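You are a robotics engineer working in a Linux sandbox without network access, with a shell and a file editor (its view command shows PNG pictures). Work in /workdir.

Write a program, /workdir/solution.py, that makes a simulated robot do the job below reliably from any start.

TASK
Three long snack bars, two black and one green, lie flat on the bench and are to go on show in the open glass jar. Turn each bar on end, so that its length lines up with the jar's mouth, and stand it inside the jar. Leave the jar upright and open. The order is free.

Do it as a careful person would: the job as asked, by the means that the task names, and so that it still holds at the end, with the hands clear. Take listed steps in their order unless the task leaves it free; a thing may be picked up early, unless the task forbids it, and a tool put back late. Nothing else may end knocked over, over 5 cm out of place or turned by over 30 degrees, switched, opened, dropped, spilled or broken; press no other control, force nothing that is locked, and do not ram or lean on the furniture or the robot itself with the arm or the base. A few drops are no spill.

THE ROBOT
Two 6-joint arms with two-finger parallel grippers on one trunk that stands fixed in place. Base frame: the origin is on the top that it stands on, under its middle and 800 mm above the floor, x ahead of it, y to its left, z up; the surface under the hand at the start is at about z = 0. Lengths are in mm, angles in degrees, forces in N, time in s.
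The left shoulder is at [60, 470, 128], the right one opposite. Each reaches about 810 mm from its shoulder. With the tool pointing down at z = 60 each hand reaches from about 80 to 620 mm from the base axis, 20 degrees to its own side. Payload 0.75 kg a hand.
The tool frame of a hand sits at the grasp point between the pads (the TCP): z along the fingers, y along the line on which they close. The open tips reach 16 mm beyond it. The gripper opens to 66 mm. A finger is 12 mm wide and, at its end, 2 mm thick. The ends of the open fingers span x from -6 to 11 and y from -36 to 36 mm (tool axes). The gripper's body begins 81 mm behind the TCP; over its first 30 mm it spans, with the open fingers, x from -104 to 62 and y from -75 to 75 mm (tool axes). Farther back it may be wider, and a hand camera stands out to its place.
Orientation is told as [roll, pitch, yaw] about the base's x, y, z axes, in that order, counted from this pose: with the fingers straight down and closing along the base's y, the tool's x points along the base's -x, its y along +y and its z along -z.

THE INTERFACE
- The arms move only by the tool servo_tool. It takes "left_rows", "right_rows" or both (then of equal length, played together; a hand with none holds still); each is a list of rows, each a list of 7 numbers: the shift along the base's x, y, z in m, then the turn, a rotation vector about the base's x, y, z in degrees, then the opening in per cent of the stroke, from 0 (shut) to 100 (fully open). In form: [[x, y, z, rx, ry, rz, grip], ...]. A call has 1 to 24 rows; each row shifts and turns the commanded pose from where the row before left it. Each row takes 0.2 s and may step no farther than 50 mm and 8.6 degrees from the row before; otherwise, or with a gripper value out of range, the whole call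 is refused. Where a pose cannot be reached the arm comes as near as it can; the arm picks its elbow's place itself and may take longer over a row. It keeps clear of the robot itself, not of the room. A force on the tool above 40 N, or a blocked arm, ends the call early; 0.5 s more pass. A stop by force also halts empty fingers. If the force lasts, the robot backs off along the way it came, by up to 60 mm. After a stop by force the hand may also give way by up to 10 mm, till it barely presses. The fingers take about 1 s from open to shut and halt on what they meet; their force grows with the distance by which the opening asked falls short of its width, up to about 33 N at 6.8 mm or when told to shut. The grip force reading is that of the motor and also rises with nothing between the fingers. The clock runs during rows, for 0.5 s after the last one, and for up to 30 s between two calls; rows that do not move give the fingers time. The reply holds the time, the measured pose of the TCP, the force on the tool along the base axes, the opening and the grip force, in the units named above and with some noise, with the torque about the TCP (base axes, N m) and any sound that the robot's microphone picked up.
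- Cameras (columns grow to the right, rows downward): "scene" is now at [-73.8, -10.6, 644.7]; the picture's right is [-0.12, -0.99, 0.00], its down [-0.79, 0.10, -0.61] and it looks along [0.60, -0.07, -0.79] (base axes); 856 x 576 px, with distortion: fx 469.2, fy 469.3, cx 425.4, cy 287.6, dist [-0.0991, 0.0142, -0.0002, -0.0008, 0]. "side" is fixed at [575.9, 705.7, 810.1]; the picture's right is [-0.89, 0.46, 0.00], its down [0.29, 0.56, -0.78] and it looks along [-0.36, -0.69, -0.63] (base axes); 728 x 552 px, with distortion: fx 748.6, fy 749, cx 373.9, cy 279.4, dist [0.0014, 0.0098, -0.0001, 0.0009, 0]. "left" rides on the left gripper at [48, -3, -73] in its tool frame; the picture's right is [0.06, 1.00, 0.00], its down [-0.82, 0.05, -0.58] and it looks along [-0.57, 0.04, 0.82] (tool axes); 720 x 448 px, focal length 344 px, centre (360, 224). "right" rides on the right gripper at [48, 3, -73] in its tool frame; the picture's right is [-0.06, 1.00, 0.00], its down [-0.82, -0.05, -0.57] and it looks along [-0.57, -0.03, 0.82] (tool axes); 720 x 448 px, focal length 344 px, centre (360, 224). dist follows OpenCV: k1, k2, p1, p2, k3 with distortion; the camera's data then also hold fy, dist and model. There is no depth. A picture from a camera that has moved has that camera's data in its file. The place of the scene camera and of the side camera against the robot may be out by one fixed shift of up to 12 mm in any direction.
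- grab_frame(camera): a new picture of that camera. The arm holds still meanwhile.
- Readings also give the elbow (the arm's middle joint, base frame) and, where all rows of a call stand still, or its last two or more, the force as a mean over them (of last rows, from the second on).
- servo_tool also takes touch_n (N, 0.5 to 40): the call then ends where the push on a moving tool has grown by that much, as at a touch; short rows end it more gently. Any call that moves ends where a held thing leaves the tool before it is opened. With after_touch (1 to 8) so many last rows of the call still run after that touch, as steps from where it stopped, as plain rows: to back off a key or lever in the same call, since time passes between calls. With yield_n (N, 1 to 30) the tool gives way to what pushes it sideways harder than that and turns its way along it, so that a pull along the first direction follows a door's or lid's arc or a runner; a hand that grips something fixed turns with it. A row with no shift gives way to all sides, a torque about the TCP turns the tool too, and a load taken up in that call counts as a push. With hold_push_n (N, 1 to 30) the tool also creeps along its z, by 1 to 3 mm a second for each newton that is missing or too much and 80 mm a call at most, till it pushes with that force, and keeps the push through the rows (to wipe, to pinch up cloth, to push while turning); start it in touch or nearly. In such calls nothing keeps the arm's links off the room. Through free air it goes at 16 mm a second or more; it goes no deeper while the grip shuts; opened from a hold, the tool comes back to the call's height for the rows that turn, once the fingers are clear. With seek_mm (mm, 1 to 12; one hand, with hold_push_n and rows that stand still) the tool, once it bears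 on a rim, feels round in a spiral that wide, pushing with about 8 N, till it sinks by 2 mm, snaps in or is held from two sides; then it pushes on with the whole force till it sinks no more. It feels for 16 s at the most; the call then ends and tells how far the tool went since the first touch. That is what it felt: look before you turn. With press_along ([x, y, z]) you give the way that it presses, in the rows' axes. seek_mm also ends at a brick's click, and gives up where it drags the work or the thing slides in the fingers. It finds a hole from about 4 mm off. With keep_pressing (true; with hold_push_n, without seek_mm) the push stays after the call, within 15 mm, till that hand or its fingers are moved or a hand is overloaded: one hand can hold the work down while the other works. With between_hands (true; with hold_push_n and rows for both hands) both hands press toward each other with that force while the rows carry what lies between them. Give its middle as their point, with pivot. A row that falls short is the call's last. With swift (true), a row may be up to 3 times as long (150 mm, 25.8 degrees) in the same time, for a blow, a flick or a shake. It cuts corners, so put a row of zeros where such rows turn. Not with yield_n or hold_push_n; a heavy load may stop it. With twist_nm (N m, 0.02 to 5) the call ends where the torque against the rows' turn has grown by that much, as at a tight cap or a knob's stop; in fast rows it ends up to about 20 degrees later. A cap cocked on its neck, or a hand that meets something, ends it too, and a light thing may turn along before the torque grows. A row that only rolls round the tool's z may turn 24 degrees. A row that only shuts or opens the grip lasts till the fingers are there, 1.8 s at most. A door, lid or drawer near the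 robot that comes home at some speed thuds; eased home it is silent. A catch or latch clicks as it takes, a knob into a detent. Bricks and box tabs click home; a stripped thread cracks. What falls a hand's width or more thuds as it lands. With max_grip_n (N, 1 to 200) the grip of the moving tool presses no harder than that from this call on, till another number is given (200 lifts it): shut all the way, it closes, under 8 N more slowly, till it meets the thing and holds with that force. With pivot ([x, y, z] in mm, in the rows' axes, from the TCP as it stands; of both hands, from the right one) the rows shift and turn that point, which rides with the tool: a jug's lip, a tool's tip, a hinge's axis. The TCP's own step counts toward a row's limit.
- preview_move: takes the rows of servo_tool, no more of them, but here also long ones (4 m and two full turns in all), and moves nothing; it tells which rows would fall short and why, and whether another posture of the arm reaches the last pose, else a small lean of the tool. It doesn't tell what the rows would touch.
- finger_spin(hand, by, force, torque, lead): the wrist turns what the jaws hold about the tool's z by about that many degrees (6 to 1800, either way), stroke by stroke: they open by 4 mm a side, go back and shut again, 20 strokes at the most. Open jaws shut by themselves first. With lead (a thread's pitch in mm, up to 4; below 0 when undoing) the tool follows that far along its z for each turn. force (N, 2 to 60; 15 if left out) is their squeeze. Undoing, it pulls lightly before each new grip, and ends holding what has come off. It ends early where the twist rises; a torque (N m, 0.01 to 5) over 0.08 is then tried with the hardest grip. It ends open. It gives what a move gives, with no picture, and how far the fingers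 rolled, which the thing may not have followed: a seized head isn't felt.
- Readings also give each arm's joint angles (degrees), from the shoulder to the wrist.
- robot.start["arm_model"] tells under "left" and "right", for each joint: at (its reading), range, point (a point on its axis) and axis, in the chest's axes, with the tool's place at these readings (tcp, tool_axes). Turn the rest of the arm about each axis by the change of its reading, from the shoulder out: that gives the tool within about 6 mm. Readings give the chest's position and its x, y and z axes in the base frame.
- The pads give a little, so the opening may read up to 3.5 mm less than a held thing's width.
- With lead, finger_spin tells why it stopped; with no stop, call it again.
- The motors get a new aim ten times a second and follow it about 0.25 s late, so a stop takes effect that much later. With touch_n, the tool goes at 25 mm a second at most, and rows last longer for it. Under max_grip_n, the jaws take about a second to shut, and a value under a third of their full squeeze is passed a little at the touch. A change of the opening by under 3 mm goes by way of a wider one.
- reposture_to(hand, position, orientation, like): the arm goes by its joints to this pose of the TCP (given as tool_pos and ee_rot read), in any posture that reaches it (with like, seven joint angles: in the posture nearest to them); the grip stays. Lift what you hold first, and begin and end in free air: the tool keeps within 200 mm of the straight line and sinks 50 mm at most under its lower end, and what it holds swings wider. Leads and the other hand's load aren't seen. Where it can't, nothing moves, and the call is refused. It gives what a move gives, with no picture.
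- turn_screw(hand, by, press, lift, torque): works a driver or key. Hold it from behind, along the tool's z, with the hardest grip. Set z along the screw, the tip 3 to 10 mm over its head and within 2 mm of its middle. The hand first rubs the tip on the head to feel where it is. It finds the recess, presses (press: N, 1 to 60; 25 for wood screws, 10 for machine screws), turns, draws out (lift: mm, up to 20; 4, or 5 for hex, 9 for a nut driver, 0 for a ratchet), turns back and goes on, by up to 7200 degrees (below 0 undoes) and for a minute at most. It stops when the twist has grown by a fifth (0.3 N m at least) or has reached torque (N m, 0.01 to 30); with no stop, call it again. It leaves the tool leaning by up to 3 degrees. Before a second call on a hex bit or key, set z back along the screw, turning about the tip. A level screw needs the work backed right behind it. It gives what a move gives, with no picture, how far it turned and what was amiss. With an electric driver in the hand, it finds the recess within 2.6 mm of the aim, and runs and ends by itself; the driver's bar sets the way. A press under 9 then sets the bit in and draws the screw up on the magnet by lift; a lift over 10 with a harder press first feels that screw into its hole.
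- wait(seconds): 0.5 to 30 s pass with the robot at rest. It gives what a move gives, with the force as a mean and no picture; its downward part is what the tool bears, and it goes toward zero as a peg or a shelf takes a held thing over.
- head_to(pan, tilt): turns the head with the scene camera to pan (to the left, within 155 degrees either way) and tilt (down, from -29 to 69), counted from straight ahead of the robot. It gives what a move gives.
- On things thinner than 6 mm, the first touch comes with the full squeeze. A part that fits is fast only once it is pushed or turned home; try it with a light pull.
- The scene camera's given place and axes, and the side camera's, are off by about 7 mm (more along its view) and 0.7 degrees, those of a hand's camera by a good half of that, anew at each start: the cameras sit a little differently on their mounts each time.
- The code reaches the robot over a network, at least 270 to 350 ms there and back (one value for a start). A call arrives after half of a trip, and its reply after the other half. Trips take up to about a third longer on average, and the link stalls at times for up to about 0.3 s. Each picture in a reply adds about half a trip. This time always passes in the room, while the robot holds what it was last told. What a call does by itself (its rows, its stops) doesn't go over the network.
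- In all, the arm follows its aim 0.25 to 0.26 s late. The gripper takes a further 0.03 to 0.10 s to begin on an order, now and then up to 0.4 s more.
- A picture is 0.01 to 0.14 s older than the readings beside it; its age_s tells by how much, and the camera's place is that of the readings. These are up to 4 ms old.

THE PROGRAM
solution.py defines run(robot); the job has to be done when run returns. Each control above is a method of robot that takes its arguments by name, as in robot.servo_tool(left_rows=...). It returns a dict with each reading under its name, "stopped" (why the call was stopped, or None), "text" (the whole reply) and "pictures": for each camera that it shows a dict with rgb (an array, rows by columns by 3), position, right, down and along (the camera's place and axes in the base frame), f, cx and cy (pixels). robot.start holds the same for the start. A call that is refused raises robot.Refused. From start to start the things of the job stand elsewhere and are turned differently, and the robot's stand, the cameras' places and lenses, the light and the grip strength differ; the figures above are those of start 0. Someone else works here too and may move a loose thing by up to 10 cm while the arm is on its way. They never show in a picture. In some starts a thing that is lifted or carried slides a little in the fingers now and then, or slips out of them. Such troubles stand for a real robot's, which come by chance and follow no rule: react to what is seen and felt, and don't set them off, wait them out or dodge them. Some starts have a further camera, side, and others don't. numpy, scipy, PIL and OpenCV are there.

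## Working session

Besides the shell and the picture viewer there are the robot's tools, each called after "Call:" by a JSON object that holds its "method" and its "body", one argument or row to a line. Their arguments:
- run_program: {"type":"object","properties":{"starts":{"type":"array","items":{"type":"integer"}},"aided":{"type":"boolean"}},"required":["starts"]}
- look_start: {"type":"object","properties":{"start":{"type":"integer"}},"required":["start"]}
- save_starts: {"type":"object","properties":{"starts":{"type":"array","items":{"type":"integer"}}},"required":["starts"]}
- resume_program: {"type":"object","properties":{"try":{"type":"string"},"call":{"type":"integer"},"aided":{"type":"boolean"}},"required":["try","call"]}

Start 0 reads:
time_s: 0.0
left_tool_pos: [300.8, 470.0, 347.6]
left_ee_rot: [0.1, 0.4, 0.0]
left_force: [-0.4, 0.4, -1.6]
left_moment: [0.01, -0.06, 0.0]
left_gripper_width: 66.0
left_grasp_force: 0.1
left_joint angles: [0.1, -17.8, 0.0, 85.2, -0.1, 113.0, 0.0]
left_elbow: [26.8, 470.4, 429.5]
right_tool_pos: [281.4, -214.6, 351.0]
right_ee_rot: [-0.4, 0.5, 0.0]
right_force: [-0.3, 0.2, 0.2]
right_moment: [-0.01, 0.01, -0.01]
right_gripper_width: 65.8
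right_grasp_force: 0.1
right_joint angles: [49.0, 1.5, 0.0, 64.0, 0.2, 115.2, 49.0]
right_elbow: [104.1, -419.7, 426.0]
chest position: [0.0, 0.0, 128.1]
chest axes: [[1.0, -0.0002, 0.0], [0.0002, 1.0, 0.0], [0.0, 0.0, 1.0]]
head pan, tilt: [-7.0, 52.6]
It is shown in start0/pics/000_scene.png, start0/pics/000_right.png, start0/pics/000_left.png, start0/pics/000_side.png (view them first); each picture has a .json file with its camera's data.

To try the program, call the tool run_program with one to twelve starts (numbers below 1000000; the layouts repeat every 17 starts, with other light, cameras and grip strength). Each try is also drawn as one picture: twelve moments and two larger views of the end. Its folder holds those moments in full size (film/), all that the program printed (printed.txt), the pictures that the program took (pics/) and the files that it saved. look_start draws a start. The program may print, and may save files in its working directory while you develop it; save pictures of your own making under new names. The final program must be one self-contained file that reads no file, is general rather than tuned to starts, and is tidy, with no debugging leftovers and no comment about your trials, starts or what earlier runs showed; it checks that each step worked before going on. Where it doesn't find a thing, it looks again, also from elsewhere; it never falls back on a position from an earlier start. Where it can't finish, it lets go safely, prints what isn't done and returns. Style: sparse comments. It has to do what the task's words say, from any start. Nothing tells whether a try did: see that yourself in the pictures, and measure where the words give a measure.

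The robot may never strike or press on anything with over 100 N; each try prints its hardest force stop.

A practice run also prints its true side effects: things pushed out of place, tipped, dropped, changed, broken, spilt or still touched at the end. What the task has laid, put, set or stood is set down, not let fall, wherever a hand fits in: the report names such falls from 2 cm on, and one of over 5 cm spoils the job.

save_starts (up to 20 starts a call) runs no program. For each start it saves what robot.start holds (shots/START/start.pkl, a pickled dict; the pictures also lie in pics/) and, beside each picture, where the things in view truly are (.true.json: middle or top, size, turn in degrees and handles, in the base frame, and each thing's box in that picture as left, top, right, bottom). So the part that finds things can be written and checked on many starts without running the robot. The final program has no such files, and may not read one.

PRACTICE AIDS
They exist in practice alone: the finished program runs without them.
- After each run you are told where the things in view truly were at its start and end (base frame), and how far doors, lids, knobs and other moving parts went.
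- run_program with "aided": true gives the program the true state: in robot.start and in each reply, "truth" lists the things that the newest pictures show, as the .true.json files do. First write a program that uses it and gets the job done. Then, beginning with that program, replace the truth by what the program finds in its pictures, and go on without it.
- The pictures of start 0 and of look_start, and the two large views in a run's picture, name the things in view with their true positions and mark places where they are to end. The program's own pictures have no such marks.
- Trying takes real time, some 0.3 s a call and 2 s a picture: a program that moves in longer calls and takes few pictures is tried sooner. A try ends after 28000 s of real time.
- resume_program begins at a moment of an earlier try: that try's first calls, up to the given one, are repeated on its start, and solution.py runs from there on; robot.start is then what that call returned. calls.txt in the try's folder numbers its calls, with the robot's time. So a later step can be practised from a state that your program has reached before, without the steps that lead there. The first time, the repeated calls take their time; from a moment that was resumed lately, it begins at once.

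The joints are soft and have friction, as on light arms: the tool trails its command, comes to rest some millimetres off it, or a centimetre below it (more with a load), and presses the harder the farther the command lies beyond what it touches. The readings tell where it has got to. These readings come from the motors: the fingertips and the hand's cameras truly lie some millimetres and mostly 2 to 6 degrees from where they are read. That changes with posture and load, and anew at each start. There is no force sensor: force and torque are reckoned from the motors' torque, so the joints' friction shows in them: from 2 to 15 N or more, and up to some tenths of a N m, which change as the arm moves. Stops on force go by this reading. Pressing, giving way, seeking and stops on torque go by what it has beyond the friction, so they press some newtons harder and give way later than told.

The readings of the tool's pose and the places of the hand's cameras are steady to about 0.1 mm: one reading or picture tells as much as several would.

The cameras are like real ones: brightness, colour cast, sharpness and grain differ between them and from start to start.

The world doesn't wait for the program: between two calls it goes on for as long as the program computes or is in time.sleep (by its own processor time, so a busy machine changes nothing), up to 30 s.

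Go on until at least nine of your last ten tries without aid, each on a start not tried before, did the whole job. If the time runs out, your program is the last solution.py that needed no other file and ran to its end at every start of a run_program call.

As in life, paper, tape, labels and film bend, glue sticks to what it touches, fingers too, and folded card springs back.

```bash
cd /workdir; ls -laR . | head -50; cat start0/pics/*.json; nproc; free -g; python3 -c "import cv2, scipy, numpy; print(cv2.__version__, scipy.__version__, numpy.__version__)"; pip list 2>/dev/null
```

```text
.:
total 16
drwxr-xr-x  4 agent agent 4096 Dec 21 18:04 .
drwxr-xr-x 22 root  root  4096 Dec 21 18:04 ..
drwxr-xr-x  2 agent agent 4096 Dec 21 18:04 pics
drwxr-xr-x  3 agent agent 4096 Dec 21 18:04 start0

./pics:
total 8
drwxr-xr-x 2 agent agent 4096 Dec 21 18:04 .
drwxr-xr-x 4 agent agent 4096 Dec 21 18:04 ..

./start0:
total 12
drwxr-xr-x 3 agent agent 4096 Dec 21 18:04 .
drwxr-xr-x 4 agent agent 4096 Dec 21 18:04 ..
drwxr-xr-x 2 agent agent 4096 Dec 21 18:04 pics

./start0/pics:
total 1804
drwxr-xr-x 2 agent agent   4096 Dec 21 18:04 .
drwxr-xr-x 3 agent agent   4096 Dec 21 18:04 ..
-rw-r--r-- 1 agent agent    193 Jan  1  1970 000_left.json
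-rw-r--r-- 1 agent agent 377179 Jan  1  1970 000_left.png
-rw-r--r-- 1 agent agent    197 Jan  1  1970 000_right.json
-rw-r--r-- 1 agent agent 351426 Jan  1  1970 000_right.png
-rw-r--r-- 1 agent agent    276 Jan  1  1970 000_scene.json
-rw-r--r-- 1 agent agent 592052 Jan  1  1970 000_scene.png
-rw-r--r-- 1 agent agent    273 Jan  1  1970 000_side.json
-rw-r--r-- 1 agent agent 494128 Jan  1  1970 000_side.png
{"position": [253.2, 467.3, 421.5], "right": [-0.0597, 0.9982, 0.0044], "down": [0.8203, 0.0465, 0.57], "along": [0.5688, 0.0377, -0.8216], "f": 344.1, "cx": 360.0, "cy": 224.0, "age_s": 0.046}{"position": [235.3, -211.2, 424.5], "right": [0.0602, 0.9982, -0.0051], "down": [0.8218, -0.0467, 0.5679], "along": [0.5666, -0.0385, -0.8231], "f": 344.1, "cx": 360.0, "cy": 224.0, "age_s": 0.03}{"position": [-73.8, -10.6, 644.7], "right": [-0.1216, -0.9926, 0.0], "down": [-0.7883, 0.0966, -0.6076], "along": [0.6031, -0.0739, -0.7942], "f": 469.2, "cx": 425.4, "cy": 287.6, "fy": 469.3, "dist": [-0.0991, 0.0142, -0.0002, -0.0008, 0], "model": "radial", "age_s": 0.021}{"position": [575.9, 705.7, 810.1], "right": [-0.8853, 0.4649, 0.0], "down": [0.2921, 0.5563, -0.7779], "along": [-0.3617, -0.6887, -0.6284], "f": 748.6, "cx": 373.9, "cy": 279.4, "fy": 749.0, "dist": [0.0014, 0.0098, -0.0001, 0.0009, 0], "model": "radial", "age_s": 0.113}2
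               total        used        free      shared  buff/cache   available
Mem:               3           0           3           0           0           3
Swap:              0           0           0
4.12.0 1.16.1 2.3.5
```

View /workdir/start0/pics/000_scene.png

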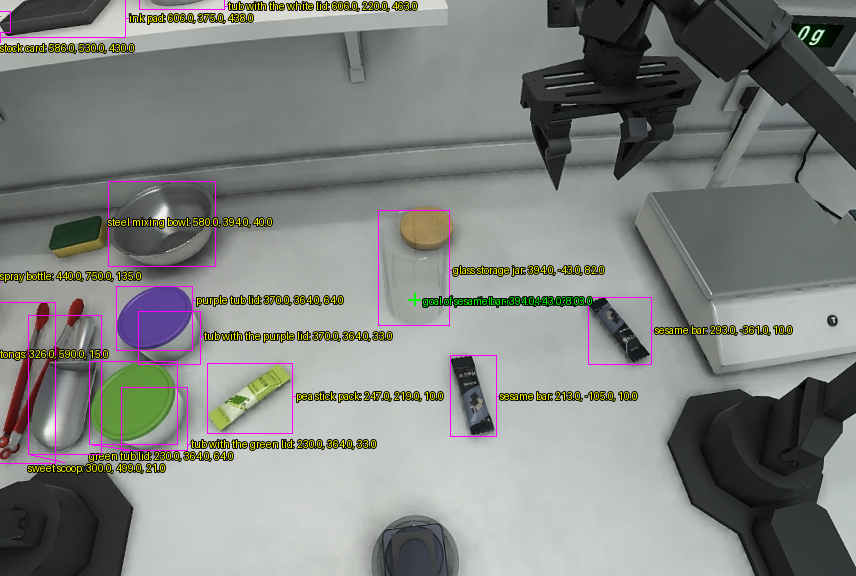

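View /workdir/start0/pics/000_right.png

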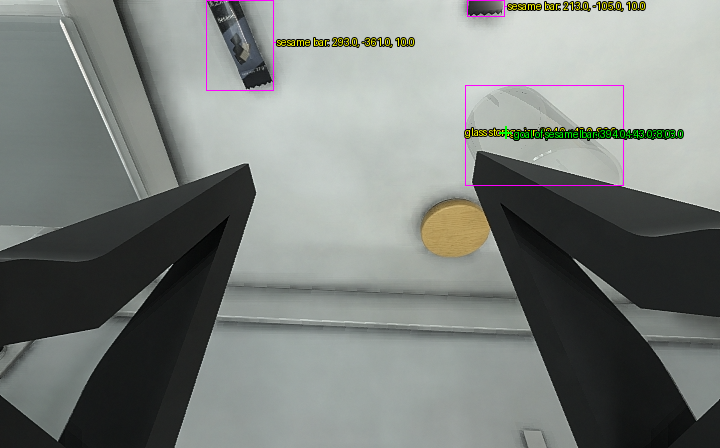

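View /workdir/start0/pics/000_left.png

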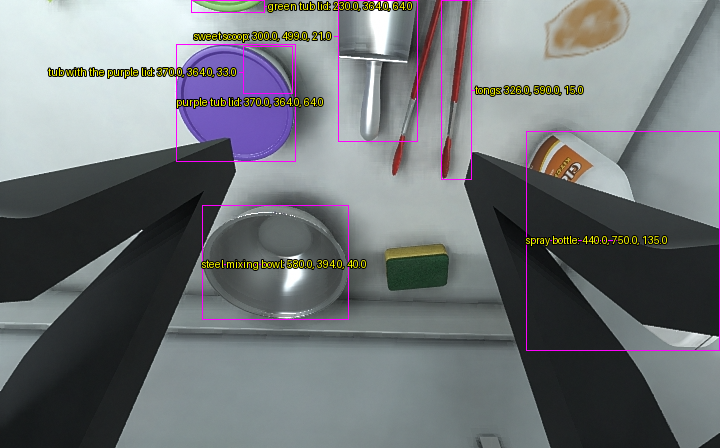

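View /workdir/start0/pics/000_side.png

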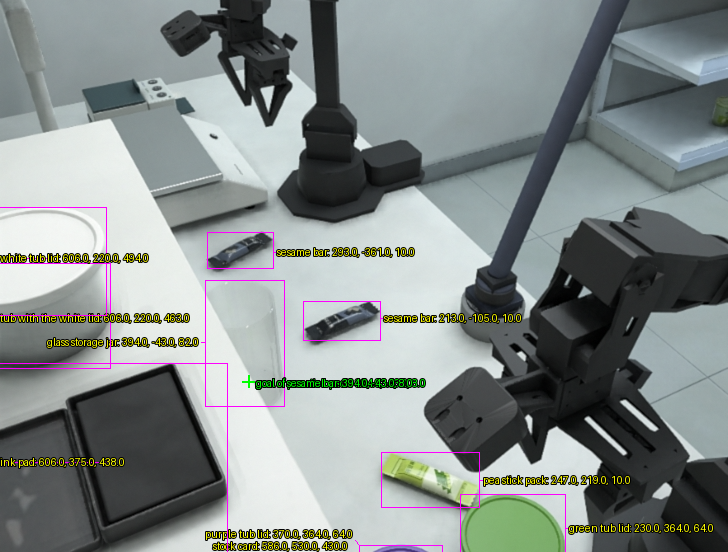

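Call:
{"method": "save_starts", "body": {
  "starts": [0,1,2,3,4,5,6,7,8,9,10,11,12,13,14,15,16]
}}

```text
shots/0: start.pkl, pics/000_scene.true.json, pics/000_right.true.json, pics/000_left.true.json, pics/000_side.true.json
shots/1: start.pkl, pics/000_scene.true.json, pics/000_right.true.json, pics/000_left.true.json, pics/000_side.true.json
shots/2: start.pkl, pics/000_scene.true.json, pics/000_right.true.json, pics/000_left.true.json, pics/000_side.true.json
shots/3: start.pkl, pics/000_scene.true.json, pics/000_right.true.json, pics/000_left.true.json, pics/000_side.true.json
shots/4: start.pkl, pics/000_scene.true.json, pics/000_right.true.json, pics/000_left.true.json, pics/000_side.true.json
shots/5: start.pkl, pics/000_scene.true.json, pics/000_right.true.json, pics/000_left.true.json, pics/000_side.true.json
shots/6: start.pkl, pics/000_scene.true.json, pics/000_right.true.json, pics/000_left.true.json, pics/000_side.true.json
shots/7: start.pkl, pics/000_scene.true.json, pics/000_right.true.json, pics/000_left.true.json, pics/000_side.true.json
shots/8: start.pkl, pics/000_scene.true.json, pics/000_right.true.json, pics/000_left.true.json, pics/000_side.true.json
shots/9: start.pkl, pics/000_scene.true.json, pics/000_right.true.json, pics/000_left.true.json, pics/000_side.true.json
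shots/10: start.pkl, pics/000_scene.true.json, pics/000_right.true.json, pics/000_left.true.json, pics/000_side.true.json
shots/11: start.pkl, pics/000_scene.true.json, pics/000_right.true.json, pics/000_left.true.json, pics/000_side.true.json
shots/12: start.pkl, pics/000_scene.true.json, pics/000_right.true.json, pics/000_left.true.json, pics/000_side.true.json
shots/13: start.pkl, pics/000_scene.true.json, pics/000_right.true.json, pics/000_left.true.json, pics/000_side.true.json
shots/14: start.pkl, pics/000_scene.true.json, pics/000_right.true.json, pics/000_left.true.json, pics/000_side.true.json
shots/15: start.pkl, pics/000_scene.true.json, pics/000_right.true.json, pics/000_left.true.json, pics/000_side.true.json
shots/16: start.pkl, pics/000_scene.true.json, pics/000_right.true.json, pics/000_left.true.json, pics/000_side.true.json
```

```bash
cd /workdir; ls shots/0 shots/0/pics; cat shots/0/pics/000_scene.true.json; python3 -c "
import pickle
s=pickle.load(open('shots/0/start.pkl','rb'))
for k,v in s.items():
    if k=='pictures':
        for c,p in v.items():
            print(c,{a:(b.shape if a=='rgb' else b) for a,b in p.items()})
    else: print(k,repr(v))
"
```

```text
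shots/0:
pics
start.pkl

shots/0/pics:
000_left.json
000_left.png
000_left.true.json
000_right.json
000_right.png
000_right.true.json
000_scene.json
000_scene.png
000_scene.true.json
000_side.json
000_side.png
000_side.true.json
{"time_s": 0.0, "things": [{"name": "sesame bar", "centre": [213.0, -105.0, 10.0], "size": [34.0, 125.0, 20.0], "yaw": -85.0, "tilt": 0, "foot_top_z": [0.0, 20.0], "box": [450, 355, 496, 436]}, {"name": "glass storage jar", "centre": [394.0, -43.0, 82.0], "size": [100.0, 100.0, 164.0], "yaw": 170.0, "tilt": 0, "foot_top_z": [0.0, 164.0], "box": [378, 210, 449, 325]}, {"name": "pea stick pack", "centre": [247.0, 219.0, 10.0], "size": [34.0, 125.0, 20.0], "yaw": -143.0, "tilt": 0, "foot_top_z": [0.0, 20.0], "box": [207, 363, 292, 433]}, {"name": "sesame bar", "centre": [293.0, -361.0, 10.0], "size": [34.0, 125.0, 20.0], "yaw": 106.0, "tilt": 0, "foot_top_z": [0.0, 20.0], "box": [588, 297, 651, 364]}, {"name": "stock card", "centre": [586.0, 530.0, 430.0], "size": [127.0, 76.0, 0.0], "yaw": -90.0, "tilt": 0, "foot_top_z": [430.0, 430.0], "box": [-12, 11, 10, 32]}, {"name": "purple tub lid", "centre": [370.0, 364.0, 64.0], "size": [116.0, 116.0, 10.0], "yaw": -90.0, "tilt": 0, "foot_top_z": [60.0, 69.0], "box": [116, 286, 192, 350]}, {"name": "green tub lid", "centre": [230.0, 364.0, 64.0], "size": [116.0, 116.0, 10.0], "yaw": -90.0, "tilt": 0, "foot_top_z": [60.0, 69.0], "box": [89, 361, 177, 444]}, {"name": "ink pad", "centre": [606.0, 375.0, 438.0], "size": [110.0, 144.0, 16.0], "yaw": -90.0, "tilt": 0, "foot_top_z": [430.0, 446.0], "box": [-3, -16, 125, 37]}, {"name": "sweet scoop", "centre": [300.0, 499.0, 21.0], "size": [219.0, 75.0, 41.0], "yaw": 2.0, "tilt": 0, "foot_top_z": [0.0, 41.0], "handles": [[365.0, 503.0, 25.0]], "box": [28, 315, 101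, 454]}, {"name": "tub with the purple lid", "centre": [370.0, 364.0, 33.0], "size": [108.0, 108.0, 65.0], "yaw": -90.0, "tilt": 0, "foot_top_z": [0.0, 65.0], "box": [138, 311, 200, 364]}, {"name": "tub with the green lid", "centre": [230.0, 364.0, 33.0], "size": [108.0, 108.0, 65.0], "yaw": -90.0, "tilt": 0, "foot_top_z": [0.0, 65.0], "box": [121, 387, 187, 450]}, {"name": "tongs", "centre": [326.0, 590.0, 15.0], "size": [269.0, 45.0, 30.0], "yaw": 0.0, "tilt": 0, "foot_top_z": [0.0, 30.0], "handles": [[294.0, 575.0, 15.0]], "box": [-8, 302, 55, 463]}, {"name": "spray bottle", "centre": [440.0, 750.0, 135.0], "size": [111.0, 58.0, 270.0], "yaw": 0.0, "tilt": 0, "foot_top_z": [0.0, 270.0], "box": [-23, 285, -5, 339]}, {"name": "tub with the white lid", "centre": [606.0, 220.0, 463.0], "size": [108.0, 108.0, 65.0], "yaw": -90.0, "tilt": 0, "foot_top_z": [430.0, 495.0], "box": [139, -23, 224, 9]}, {"name": "white tub lid", "centre": [606.0, 220.0, 494.0], "size": [116.0, 116.0, 10.0], "yaw": -90.0, "tilt": 0, "foot_top_z": [490.0, 499.0]}, {"name": "steel mixing bowl", "centre": [580.0, 394.0, 40.0], "size": [190.0, 187.0, 80.0], "yaw": -90.0, "tilt": 0, "foot_top_z": [0.0, 80.0], "box": [108, 181, 215, 266]}]}stopped None
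text 'time_s: 0.0\nleft_tool_pos: [300.8, 470.0, 347.6]\nleft_ee_rot: [0.1, 0.4, 0.0]\nleft_force: [-0.4, 0.4, -1.6]\nleft_moment: [0.01, -0.06, 0.0]\nleft_gripper_width: 66.0\nleft_grasp_force: 0.1\nleft_joint angles: [0.1, -17.8, 0.0, 85.2, -0.1, 113.0, 0.0]\nleft_elbow: [26.8, 470.4, 429.5]\nright_tool_pos: [281.4, -214.6, 351.0]\nright_ee_rot: [-0.4, 0.5, 0.0]\nright_force: [-0.3, 0.2, 0.2]\nright_moment: [-0.01, 0.01, -0.01]\nright_gripper_width: 65.8\nright_grasp_force: 0.1\nright_joint angles: [49.0, 1.5, 0.0, 64.0, 0.2, 115.2, 49.0]\nright_elbow: [104.1, -419.7, 426.0]\nchest position: [0.0, 0.0, 128.1]\nchest axes: [[1.0, -0.0002, 0.0], [0.0002, 1.0, 0.0], [0.0, 0.0, 1.0]]\nhead pan, tilt: [-7.0, 52.6]'
time_s 0.0
left_tool_pos [300.8, 470.0, 347.6]
left_ee_rot [0.1, 0.4, 0.0]
left_force [-0.4, 0.4, -1.6]
left_moment [0.01, -0.06, 0.0]
left_gripper_width 66.0
left_grasp_force 0.1
left_joint angles [0.1, -17.8, 0.0, 85.2, -0.1, 113.0, 0.0]
left_elbow [26.8, 470.4, 429.5]
right_tool_pos [281.4, -214.6, 351.0]
right_ee_rot [-0.4, 0.5, 0.0]
right_force [-0.3, 0.2, 0.2]
right_moment [-0.01, 0.01, -0.01]
right_gripper_width 65.8
right_grasp_force 0.1
right_joint angles [49.0, 1.5, 0.0, 64.0, 0.2, 115.2, 49.0]
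right_elbow [104.1, -419.7, 426.0]
chest position [0.0, 0.0, 128.1]
chest axes [[1.0, -0.0002, 0.0], [0.0002, 1.0, 0.0], [0.0, 0.0, 1.0]]
head pan, tilt [-7.0, 52.6]
scene {'position': array([-73.8, -10.6, 644.7]), 'right': array([-0.1216, -0.9926,  0.    ]), 'down': array([-0.7883,  0.0966, -0.6076]), 'along': array([ 0.6031, -0.0739, -0.7942]), 'f': 469.2, 'cx': 425.4, 'cy': 287.6, 'fy': 469.3, 'dist': array([-0.0991,  0.0142, -0.0002, -0.0008,  0.    ]), 'model': 'radial', 'age_s': 0.021, 'rgb': (576, 856, 3)}
right {'position': array([ 235.3, -211.2,  424.5]), 'right': array([ 0.0602,  0.9982, -0.0051]), 'down': array([ 0.8218, -0.0467,  0.5679]), 'along': array([ 0.5666, -0.0385, -0.8231]), 'f': 344.1, 'cx': 360.0, 'cy': 224.0, 'age_s': 0.03, 'rgb': (448, 720, 3)}
left {'position': array([253.2, 467.3, 421.5]), 'right': array([-0.0597,  0.9982,  0.0044]), 'down': array([0.8203, 0.0465, 0.57  ]), 'along': array([ 0.5688,  0.0377, -0.8216]), 'f': 344.1, 'cx': 360.0, 'cy': 224.0, 'age_s': 0.046, 'rgb': (448, 720, 3)}
side {'position': array([575.9, 705.7, 810.1]), 'right': array([-0.8853,  0.4649,  0.    ]), 'down': array([ 0.2921,  0.5563, -0.7779]), 'along': array([-0.3617, -0.6887, -0.6284]), 'f': 748.6, 'cx': 373.9, 'cy': 279.4, 'fy': 749.0, 'dist': array([ 0.0014,  0.0098, -0.0001,  0.0009,  0.    ]), 'model': 'radial', 'age_s': 0.113, 'rgb': (552, 728, 3)}
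arm_model {'left': {'at': [0.09, -17.78, 0.0, 85.17, -0.14, 113.02, 0.04], 'range': [[-175.0, 175.0], [-104.0, 70.0], [0.0, 0.0], [2.0, 178.0], [-175.0, 175.0], [-105.0, 126.0], [-175.0, 175.0]], 'point': [[60.0, 470.0, -48.0], [60.0, 470.0, 0.0], [60.0, 470.0, 0.0], [25.1, 470.1, 303.9], [209.8, 469.8, 380.8], [302.1, 469.6, 419.2], [301.3, 469.8, 314.5]], 'axis': [[0.0, 0.0, -1.0], [0.0016, 1.0, 0.0], [0.0, 0.0, 0.0], [0.0016, 1.0, 0.0], [-0.9232, 0.0015, -0.3844], [0.0007, 1.0, 0.0022], [0.0072, -0.0022, 1.0]], 'slides': [False, False, False, False, False, False, False], 'tcp': [300.7, 470.0, 219.5], 'tool_axes': [[-1.0, -0.0009, 0.0064], [-0.0009, 1.0, 0.0022], [-0.0064, 0.0022, -1.0]]}, 'right': {'at': [48.96, 1.48, 0.0, 64.01, 0.2, 115.17, 48.97], 'range': [[-175.0, 175.0], [-104.0, 70.0], [0.0, 0.0], [2.0, 178.0], [-175.0, 175.0], [-105.0, 126.0], [-175.0, 175.0]], 'point': [[60.0, -470.0, -48.0], [60.0, -470.0, 0.0], [60.0, -470.0, 0.0], [104.2, -419.3, 298.4], [223.7, -282.0, 381.4], [283.4, -213.4, 422.9], [282.4, -214.1, 318.1]], 'axis': [[0.0, 0.0, 1.0], [-0.7543, 0.6566, 0.0], [0.0, 0.0, 0.0], [-0.7543, 0.6566, 0.0], [0.5974, 0.6863, 0.4149], [-0.7552, 0.6555, 0.0031], [-0.0098, -0.0066, -0.9999]], 'slides': [False, False, False, False, False, False, False], 'tcp': [281.5, -214.7, 223.1], 'tool_axes': [[-1.0, -0.0005, 0.0091], [-0.0006, 1.0, -0.0066], [-0.0091, -0.0066, -0.9999]]}}
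```

```bash
cd /workdir; cat > ls_truth.py <<'E'
import json,pickle,sys,glob
for i in [int(a) for a in sys.argv[1:]]:
    s=pickle.load(open(f'shots/{i}/start.pkl','rb'))
    th={}
    for f in sorted(glob.glob(f'shots/{i}/pics/*.true.json')):
        for t in json.load(open(f))['things']:
            th[(t['name'],tuple(t['centre']))]=t
    print('==',i,list(s['pictures']),s['left_tool_pos'],s['right_tool_pos'],s['head pan, tilt'],s['pictures']['scene']['position'],s['chest position'], s['pictures']['scene']['rgb'].shape)
    for k,t in th.items():
        if 'bar' in k[0] or 'pea' in k[0] or 'jar' in k[0]: print('   ',t['name'],t['centre'],t['size'],t['yaw'])
    print('    other:',[(k[0],k[1]) for k in th if not('bar' in k[0] or 'pea' in k[0] or 'jar' in k[0]) and k[1][2]<300])
E
python3 ls_truth.py $(seq 0 16)
python3 -c "
import cv2,numpy as np
for n,r in enumerate([range(0,6),range(6,12),range(12,17)]):
    ims=[cv2.imread(f'shots/{i}/pics/000_scene.png') for i in r]
    ims=[cv2.resize(i,(856,576)) for i in ims]
    while len(ims)<6: ims.append(ims[0]*0)
    cv2.imwrite(f'pics/m{n}.png',np.vstack([np.hstack(ims[k:k+2]) for k in (0,2,4)]))
"
```

```text
== 0 ['scene', 'right', 'left', 'side'] [300.8, 470.0, 347.6] [281.4, -214.6, 351.0] [-7.0, 52.6] [-73.8 -10.6 644.7] [0.0, 0.0, 128.1] (576, 856, 3)
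    sesame bar [213.0, -105.0, 10.0] [34.0, 125.0, 20.0] -85.0
    glass storage jar [394.0, -43.0, 82.0] [100.0, 100.0, 164.0] 170.0
    pea stick pack [247.0, 219.0, 10.0] [34.0, 125.0, 20.0] -143.0
    sesame bar [293.0, -361.0, 10.0] [34.0, 125.0, 20.0] 106.0
    other: [('purple tub lid', (370.0, 364.0, 64.0)), ('green tub lid', (230.0, 364.0, 64.0)), ('sweet scoop', (300.0, 499.0, 21.0)), ('tub with the purple lid', (370.0, 364.0, 33.0)), ('tub with the green lid', (230.0, 364.0, 33.0)), ('tongs', (326.0, 590.0, 15.0)), ('spray bottle', (440.0, 750.0, 135.0)), ('steel mixing bowl', (580.0, 394.0, 40.0))]
== 1 ['scene', 'right', 'left', 'side'] [300.8, 469.8, 325.7] [256.1, -136.2, 350.9] [14.8, 68.8] [-98.9  16.2 623.4] [0.1, -0.1, 127.9] (576, 856, 3)
    sesame bar [52.0, -145.0, 10.0] [34.0, 125.0, 20.0] 167.0
    glass storage jar [157.0, 33.0, 82.0] [100.0, 100.0, 164.0] 129.0
    pea stick pack [221.0, 281.0, 10.0] [34.0, 125.0, 20.0] -141.0
    sesame bar [272.0, -243.0, 10.0] [34.0, 125.0, 20.0] -15.0
    other: [('purple tub lid', (376.0, 435.0, 64.0)), ('green tub lid', (244.0, 357.0, 64.0)), ('tub with the purple lid', (376.0, 435.0, 33.0)), ('tub with the green lid', (244.0, 357.0, 33.0)), ('sweet scoop', (243.0, 565.0, 21.0)), ('steel mixing bowl', (524.0, 460.0, 40.0)), ('tongs', (326.0, 690.0, 15.0)), ('spray bottle trigger', (404.0, 850.0, 225.0))]
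== 2 ['scene', 'right', 'left', 'side'] [301.0, 469.9, 350.2] [299.1, -293.4, 351.9] [-20.4, 55.5] [-82.1 -28.9 640.4] [-0.0, -0.1, 128.0] (576, 856, 3)
    sesame bar [254.0, -228.0, 10.0] [34.0, 125.0, 20.0] -78.0
    glass storage jar [422.0, -32.0, 82.0] [100.0, 100.0, 164.0] -68.0
    pea stick pack [162.0, 171.0, 10.0] [34.0, 125.0, 20.0] 128.0
    sesame bar [353.0, -355.0, 10.0] [34.0, 125.0, 20.0] -11.0
    other: [('purple tub lid', (370.0, 374.0, 64.0)), ('green tub lid', (230.0, 374.0, 64.0)), ('spray bottle trigger', (403.0, 750.0, 225.0)), ('sweet scoop', (300.0, 509.0, 21.0)), ('tub with the purple lid', (370.0, 374.0, 33.0)), ('tub with the green lid', (230.0, 374.0, 33.0)), ('tongs', (326.0, 590.0, 15.0)), ('spray bottle', (440.0, 750.0, 135.0)), ('steel mixing bowl', (580.0, 404.0, 40.0))]
== 3 ['scene', 'right', 'left', 'side'] [300.5, 469.8, 326.2] [287.4, -304.4, 352.3] [-32.2, 60.2] [-95.3 -40.8 633.8] [0.1, 0.1, 127.9] (576, 856, 3)
    sesame bar [126.0, -337.0, 10.0] [34.0, 125.0, 20.0] 52.0
    glass storage jar [206.0, -105.0, 82.0] [100.0, 100.0, 164.0] 22.0
    pea stick pack [313.0, 64.0, 10.0] [34.0, 125.0, 20.0] -147.0
    sesame bar [342.0, -365.0, 10.0] [34.0, 125.0, 20.0] 147.0
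    other: [('spray bottle trigger', (403.0, 750.0, 225.0)), ('sweet scoop', (300.0, 411.0, 21.0)), ('green tub lid', (230.0, 276.0, 64.0)), ('purple tub lid', (370.0, 276.0, 64.0)), ('tongs', (326.0, 590.0, 15.0)), ('tub with the green lid', (230.0, 276.0, 33.0)), ('tub with the purple lid', (370.0, 276.0, 33.0)), ('spray bottle', (440.0, 750.0, 135.0))]
== 4 ['scene', 'right', 'left', 'side'] [300.6, 470.3, 326.0] [288.0, -207.3, 373.8] [-16.1, 66.2] [-95.3 -18.7 626.2] [0.2, -0.1, 128.2] (576, 856, 3)
    sesame bar [176.0, -141.0, 10.0] [34.0, 125.0, 20.0] 120.0
    glass storage jar [320.0, -23.0, 82.0] [100.0, 100.0, 164.0] -117.0
    pea stick pack [278.0, 184.0, 10.0] [34.0, 125.0, 20.0] -151.0
    sesame bar [415.0, -388.0, 10.0] [34.0, 125.0, 20.0] 76.0
    other: [('purple tub lid', (370.0, 367.0, 64.0)), ('green tub lid', (230.0, 367.0, 64.0)), ('sweet scoop', (300.0, 502.0, 21.0)), ('tub with the purple lid', (370.0, 367.0, 33.0)), ('tub with the green lid', (230.0, 367.0, 33.0)), ('tongs', (326.0, 590.0, 15.0)), ('spray bottle', (440.0, 750.0, 135.0)), ('steel mixing bowl', (580.0, 397.0, 40.0)), ('top drawer', (241.0, 548.0, -112.0))]
== 5 ['scene', 'right', 'left', 'side'] [300.5, 469.7, 326.3] [266.0, -116.7, 350.4] [0.8, 60.6] [-84.2   1.1 633.3] [-0.2, 0.1, 128.0] (576, 856, 3)
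    sesame bar [351.0, -113.0, 10.0] [34.0, 125.0, 20.0] 156.0
    glass storage jar [191.0, -20.0, 82.0] [100.0, 100.0, 164.0] -6.0
    pea stick pack [369.0, 246.0, 10.0] [34.0, 125.0, 20.0] -70.0
    sesame bar [407.0, -261.0, 10.0] [34.0, 125.0, 20.0] -168.0
    other: [('purple tub lid', (370.0, 412.0, 64.0)), ('green tub lid', (230.0, 412.0, 64.0)), ('tub with the purple lid', (370.0, 412.0, 33.0)), ('tub with the green lid', (230.0, 412.0, 33.0)), ('sweet scoop', (300.0, 547.0, 21.0)), ('tongs', (326.0, 640.0, 15.0)), ('spray bottle trigger', (404.0, 800.0, 225.0)), ('steel mixing bowl', (580.0, 442.0, 40.0)), ('spray bottle', (440.0, 800.0, 135.0))]
== 6 ['scene', 'right', 'left', 'side'] [301.0, 470.3, 326.0] [293.7, -298.7, 351.9] [10.6, 58.6] [-82.6  14.4 636. ] [0.1, 0.0, 127.9] (576, 856, 3)
    sesame bar [96.0, -187.0, 10.0] [34.0, 125.0, 20.0] 89.0
    glass storage jar [237.0, -28.0, 82.0] [100.0, 100.0, 164.0] 117.0
    pea stick pack [186.0, 197.0, 10.0] [34.0, 125.0, 20.0] 6.0
    sesame bar [460.0, -295.0, 10.0] [34.0, 125.0, 20.0] 82.0
    other: [('purple tub lid', (370.0, 377.0, 64.0)), ('green tub lid', (230.0, 377.0, 64.0)), ('spray bottle trigger', (403.0, 750.0, 225.0)), ('sweet scoop', (300.0, 512.0, 21.0)), ('tub with the purple lid', (370.0, 377.0, 33.0)), ('tub with the green lid', (230.0, 377.0, 33.0)), ('tongs', (326.0, 590.0, 15.0)), ('spray bottle', (440.0, 750.0, 135.0)), ('steel mixing bowl', (580.0, 407.0, 40.0))]
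== 7 ['scene', 'right', 'left', 'side'] [301.2, 469.5, 347.5] [288.9, -205.1, 351.4] [-6.1, 49.4] [-69.9  -9.6 649.6] [-0.1, -0.1, 127.9] (576, 856, 3)
    sesame bar [302.0, -176.0, 10.0] [34.0, 125.0, 20.0] -82.0
    glass storage jar [347.0, -39.0, 82.0] [100.0, 100.0, 164.0] -15.0
    pea stick pack [301.0, 180.0, 10.0] [34.0, 125.0, 20.0] -45.0
    sesame bar [322.0, -255.0, 10.0] [34.0, 125.0, 20.0] 104.0
    other: [('purple tub lid', (370.0, 354.0, 64.0)), ('green tub lid', (230.0, 354.0, 64.0)), ('sweet scoop', (300.0, 489.0, 21.0)), ('tub with the purple lid', (370.0, 354.0, 33.0)), ('tub with the green lid', (230.0, 354.0, 33.0)), ('tongs', (326.0, 690.0, 15.0)), ('spray bottle trigger', (404.0, 850.0, 225.0)), ('steel mixing bowl', (580.0, 384.0, 40.0)), ('shop scale', (370.0, -530.0, 210.0))]
== 8 ['scene', 'right', 'left', 'side'] [300.4, 470.3, 325.8] [258.5, -329.3, 383.8] [-17.2, 55.3] [-80.5 -24.6 640.6] [-0.0, 0.0, 127.8] (576, 856, 3)
    sesame bar [148.0, -268.0, 10.0] [34.0, 125.0, 20.0] -167.0
    glass storage jar [263.0, -160.0, 82.0] [100.0, 100.0, 164.0] 127.0
    pea stick pack [245.0, 13.0, 10.0] [34.0, 125.0, 20.0] 156.0
    sesame bar [432.0, -349.0, 10.0] [34.0, 125.0, 20.0] -98.0
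    other: [('sweet scoop', (300.0, 396.0, 21.0)), ('tongs', (326.0, 590.0, 15.0)), ('purple tub lid', (370.0, 261.0, 64.0)), ('green tub lid', (230.0, 261.0, 64.0)), ('tub with the purple lid', (370.0, 261.0, 33.0)), ('tub with the green lid', (230.0, 261.0, 33.0)), ('spray bottle', (440.0, 750.0, 135.0)), ('steel mixing bowl', (580.0, 291.0, 40.0)), ('shop scale', (370.0, -630.0, 210.0))]
== 9 ['scene', 'right', 'left', 'side'] [300.3, 470.5, 326.4] [281.3, -310.4, 351.9] [-5.6, 60.9] [-84.9  -7.4 633. ] [0.2, -0.1, 128.0] (576, 856, 3)
    sesame bar [187.0, -222.0, 10.0] [34.0, 125.0, 20.0] 98.0
    glass storage jar [213.0, -105.0, 82.0] [100.0, 100.0, 164.0] 18.0
    pea stick pack [394.0, 85.0, 10.0] [34.0, 125.0, 20.0] 109.0
    sesame bar [390.0, -298.0, 10.0] [34.0, 125.0, 20.0] -86.0
    other: [('sweet scoop', (300.0, 413.0, 21.0)), ('purple tub lid', (370.0, 278.0, 64.0)), ('green tub lid', (230.0, 278.0, 64.0)), ('tongs', (326.0, 640.0, 15.0)), ('spray bottle trigger', (404.0, 800.0, 225.0)), ('tub with the purple lid', (370.0, 278.0, 33.0)), ('tub with the green lid', (230.0, 278.0, 33.0)), ('shop scale', (370.0, -580.0, 210.0)), ('spray bottle', (440.0, 800.0, 135.0)), ('steel mixing bowl', (580.0, 308.0, 40.0)), ('shop scale tare button', (226.0, -640.0, 64.0))]
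== 10 ['scene', 'right', 'left', 'side'] [289.8, 302.6, 352.2] [300.4, -470.5, 326.0] [33.2, 64.4] [-101.3   38.4  628.4] [0.0, -0.2, 127.9] (576, 856, 3)
    sesame bar [80.0, 109.0, 10.0] [34.0, 125.0, 20.0] 112.0
    glass storage jar [148.0, 265.0, 82.0] [100.0, 100.0, 164.0] -168.0
    pea stick pack [241.0, 458.0, 10.0] [34.0, 125.0, 20.0] -37.0
    sesame bar [412.0, 42.0, 10.0] [34.0, 125.0, 20.0] -8.0
    other: [('power key of the label printer', (280.0, -482.0, 89.0)), ('green sweets key of the label printer', (280.0, -520.0, 89.0)), ('lid of the label printer', (374.0, -520.0, 92.0)), ('purple sweets key of the label printer', (280.0, -558.0, 89.0)), ('label roll', (372.0, -520.0, 61.0)), ('label printer', (323.0, -520.0, 44.0)), ('shop scale tare button', (226.0, -290.0, 64.0)), ('shop scale', (370.0, -230.0, 210.0)), ('lid', (550.0, 320.0, 13.0)), ('label printer cord', (609.0, -571.0, 24.0))]
== 11 ['scene', 'right', 'left', 'side'] [300.7, 469.5, 326.1] [234.7, -346.8, 380.0] [-23.4, 62.5] [-92.9 -29.  630.9] [-0.1, -0.1, 128.0] (576, 856, 3)
    sesame bar [220.0, -351.0, 10.0] [34.0, 125.0, 20.0] -57.0
    glass storage jar [308.0, -126.0, 82.0] [100.0, 100.0, 164.0] 72.0
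    pea stick pack [121.0, 29.0, 10.0] [34.0, 125.0, 20.0] 171.0
    sesame bar [395.0, -422.0, 10.0] [34.0, 125.0, 20.0] 65.0
    other: [('spray bottle trigger', (403.0, 700.0, 225.0)), ('purple tub lid', (370.0, 322.0, 64.0)), ('green tub lid', (230.0, 322.0, 64.0)), ('sweet scoop', (300.0, 457.0, 21.0)), ('tongs', (326.0, 540.0, 15.0)), ('tub with the purple lid', (370.0, 322.0, 33.0)), ('tub with the green lid', (230.0, 322.0, 33.0)), ('spray bottle', (440.0, 700.0, 135.0)), ('steel mixing bowl', (580.0, 352.0, 40.0)), ('top drawer', (241.0, 498.0, -112.0))]
== 12 ['scene', 'right', 'left', 'side'] [300.3, 469.9, 326.8] [235.0, -346.4, 377.5] [-30.6, 47.4] [-80.  -47.3 652.8] [0.0, -0.1, 127.8] (576, 856, 3)
    sesame bar [187.0, -281.0, 10.0] [34.0, 125.0, 20.0] -164.0
    glass storage jar [389.0, -143.0, 82.0] [100.0, 100.0, 164.0] -52.0
    pea stick pack [291.0, 61.0, 10.0] [34.0, 125.0, 20.0] 128.0
    sesame bar [283.0, -399.0, 10.0] [34.0, 125.0, 20.0] 66.0
    other: [('tongs', (326.0, 540.0, 15.0)), ('sweet scoop', (300.0, 339.0, 21.0)), ('spray bottle', (440.0, 700.0, 135.0)), ('purple tub lid', (370.0, 204.0, 64.0)), ('green tub lid', (230.0, 204.0, 64.0)), ('tub with the purple lid', (370.0, 204.0, 33.0)), ('tub with the green lid', (230.0, 204.0, 33.0))]
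== 13 ['scene', 'right', 'left', 'side'] [300.4, 469.8, 326.0] [303.6, -423.1, 352.6] [-14.9, 58.8] [-84.2 -20.1 635.7] [0.0, 0.0, 128.0] (576, 856, 3)
    sesame bar [171.0, -284.0, 10.0] [34.0, 125.0, 20.0] 113.0
    glass storage jar [300.0, -205.0, 82.0] [100.0, 100.0, 164.0] 91.0
    pea stick pack [300.0, 10.0, 10.0] [34.0, 125.0, 20.0] 116.0
    sesame bar [487.0, -381.0, 10.0] [34.0, 125.0, 20.0] -123.0
    other: [('spray bottle trigger', (403.0, 750.0, 225.0)), ('sweet scoop', (300.0, 363.0, 21.0)), ('tongs', (326.0, 590.0, 15.0)), ('shop scale', (370.0, -630.0, 210.0)), ('purple tub lid', (370.0, 228.0, 64.0)), ('green tub lid', (230.0, 228.0, 64.0)), ('spray bottle', (440.0, 750.0, 135.0)), ('tub with the purple lid', (370.0, 228.0, 33.0)), ('tub with the green lid', (230.0, 228.0, 33.0)), ('shop scale tare button', (226.0, -690.0, 64.0))]
== 14 ['scene', 'right', 'left', 'side'] [281.4, 310.0, 352.2] [300.4, -470.0, 326.4] [20.2, 57.2] [-84.2  27.8 637.9] [0.0, 0.0, 127.9] (576, 856, 3)
    sesame bar [177.0, 80.0, 10.0] [34.0, 125.0, 20.0] -113.0
    glass storage jar [382.0, 220.0, 82.0] [100.0, 100.0, 164.0] -16.0
    pea stick pack [113.0, 307.0, 10.0] [34.0, 125.0, 20.0] -30.0
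    sesame bar [305.0, -98.0, 10.0] [34.0, 125.0, 20.0] -102.0
    other: [('power key of the label printer', (280.0, -582.0, 89.0)), ('green sweets key of the label printer', (280.0, -620.0, 89.0)), ('shop scale tare button', (226.0, -390.0, 64.0)), ('lid of the label printer', (374.0, -620.0, 92.0)), ('shop scale', (370.0, -330.0, 210.0)), ('purple sweets key of the label printer', (280.0, -658.0, 89.0)), ('label printer', (323.0, -620.0, 44.0)), ('purple tub lid', (283.0, 630.0, 64.0)), ('shop scale plug', (718.0, -480.0, 160.0)), ('lid', (550.0, 220.0, 13.0))]
== 15 ['scene', 'right', 'left', 'side'] [300.5, 470.1, 350.5] [284.7, -409.6, 352.6] [-9.9, 55.0] [-77.6 -14.4 641.1] [0.1, -0.1, 128.1] (576, 856, 3)
    sesame bar [168.0, -232.0, 10.0] [34.0, 125.0, 20.0] 92.0
    glass storage jar [196.0, -145.0, 82.0] [100.0, 100.0, 164.0] -88.0
    pea stick pack [304.0, 88.0, 10.0] [34.0, 125.0, 20.0] -133.0
    sesame bar [437.0, -391.0, 10.0] [34.0, 125.0, 20.0] 25.0
    other: [('sweet scoop', (300.0, 377.0, 21.0)), ('tongs', (326.0, 590.0, 15.0)), ('shop scale', (370.0, -630.0, 210.0)), ('purple tub lid', (370.0, 242.0, 64.0)), ('green tub lid', (230.0, 242.0, 64.0)), ('tub with the purple lid', (370.0, 242.0, 33.0)), ('tub with the green lid', (230.0, 242.0, 33.0)), ('shop scale tare button', (226.0, -690.0, 64.0)), ('spray bottle', (440.0, 750.0, 135.0))]
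== 16 ['scene', 'right', 'left', 'side'] [275.6, 315.5, 352.0] [300.7, -469.7, 326.3] [15.9, 54.0] [-78.4  23.3 642.5] [0.1, -0.0, 128.0] (576, 856, 3)
    sesame bar [163.0, 130.0, 10.0] [34.0, 125.0, 20.0] -116.0
    glass storage jar [179.0, 283.0, 82.0] [100.0, 100.0, 164.0] 23.0
    pea stick pack [242.0, 436.0, 10.0] [34.0, 125.0, 20.0] 128.0
    sesame bar [413.0, 103.0, 10.0] [34.0, 125.0, 20.0] 2.0
    other: [('power key of the label printer', (280.0, -482.0, 89.0)), ('green sweets key of the label printer', (280.0, -520.0, 89.0)), ('lid of the label printer', (374.0, -520.0, 92.0)), ('purple sweets key of the label printer', (280.0, -558.0, 89.0)), ('label roll', (372.0, -520.0, 61.0)), ('label printer', (323.0, -520.0, 44.0)), ('shop scale tare button', (226.0, -290.0, 64.0)), ('shop scale', (370.0, -230.0, 210.0)), ('lid', (550.0, 320.0, 13.0)), ('label printer cord', (609.0, -571.0, 24.0))]
```

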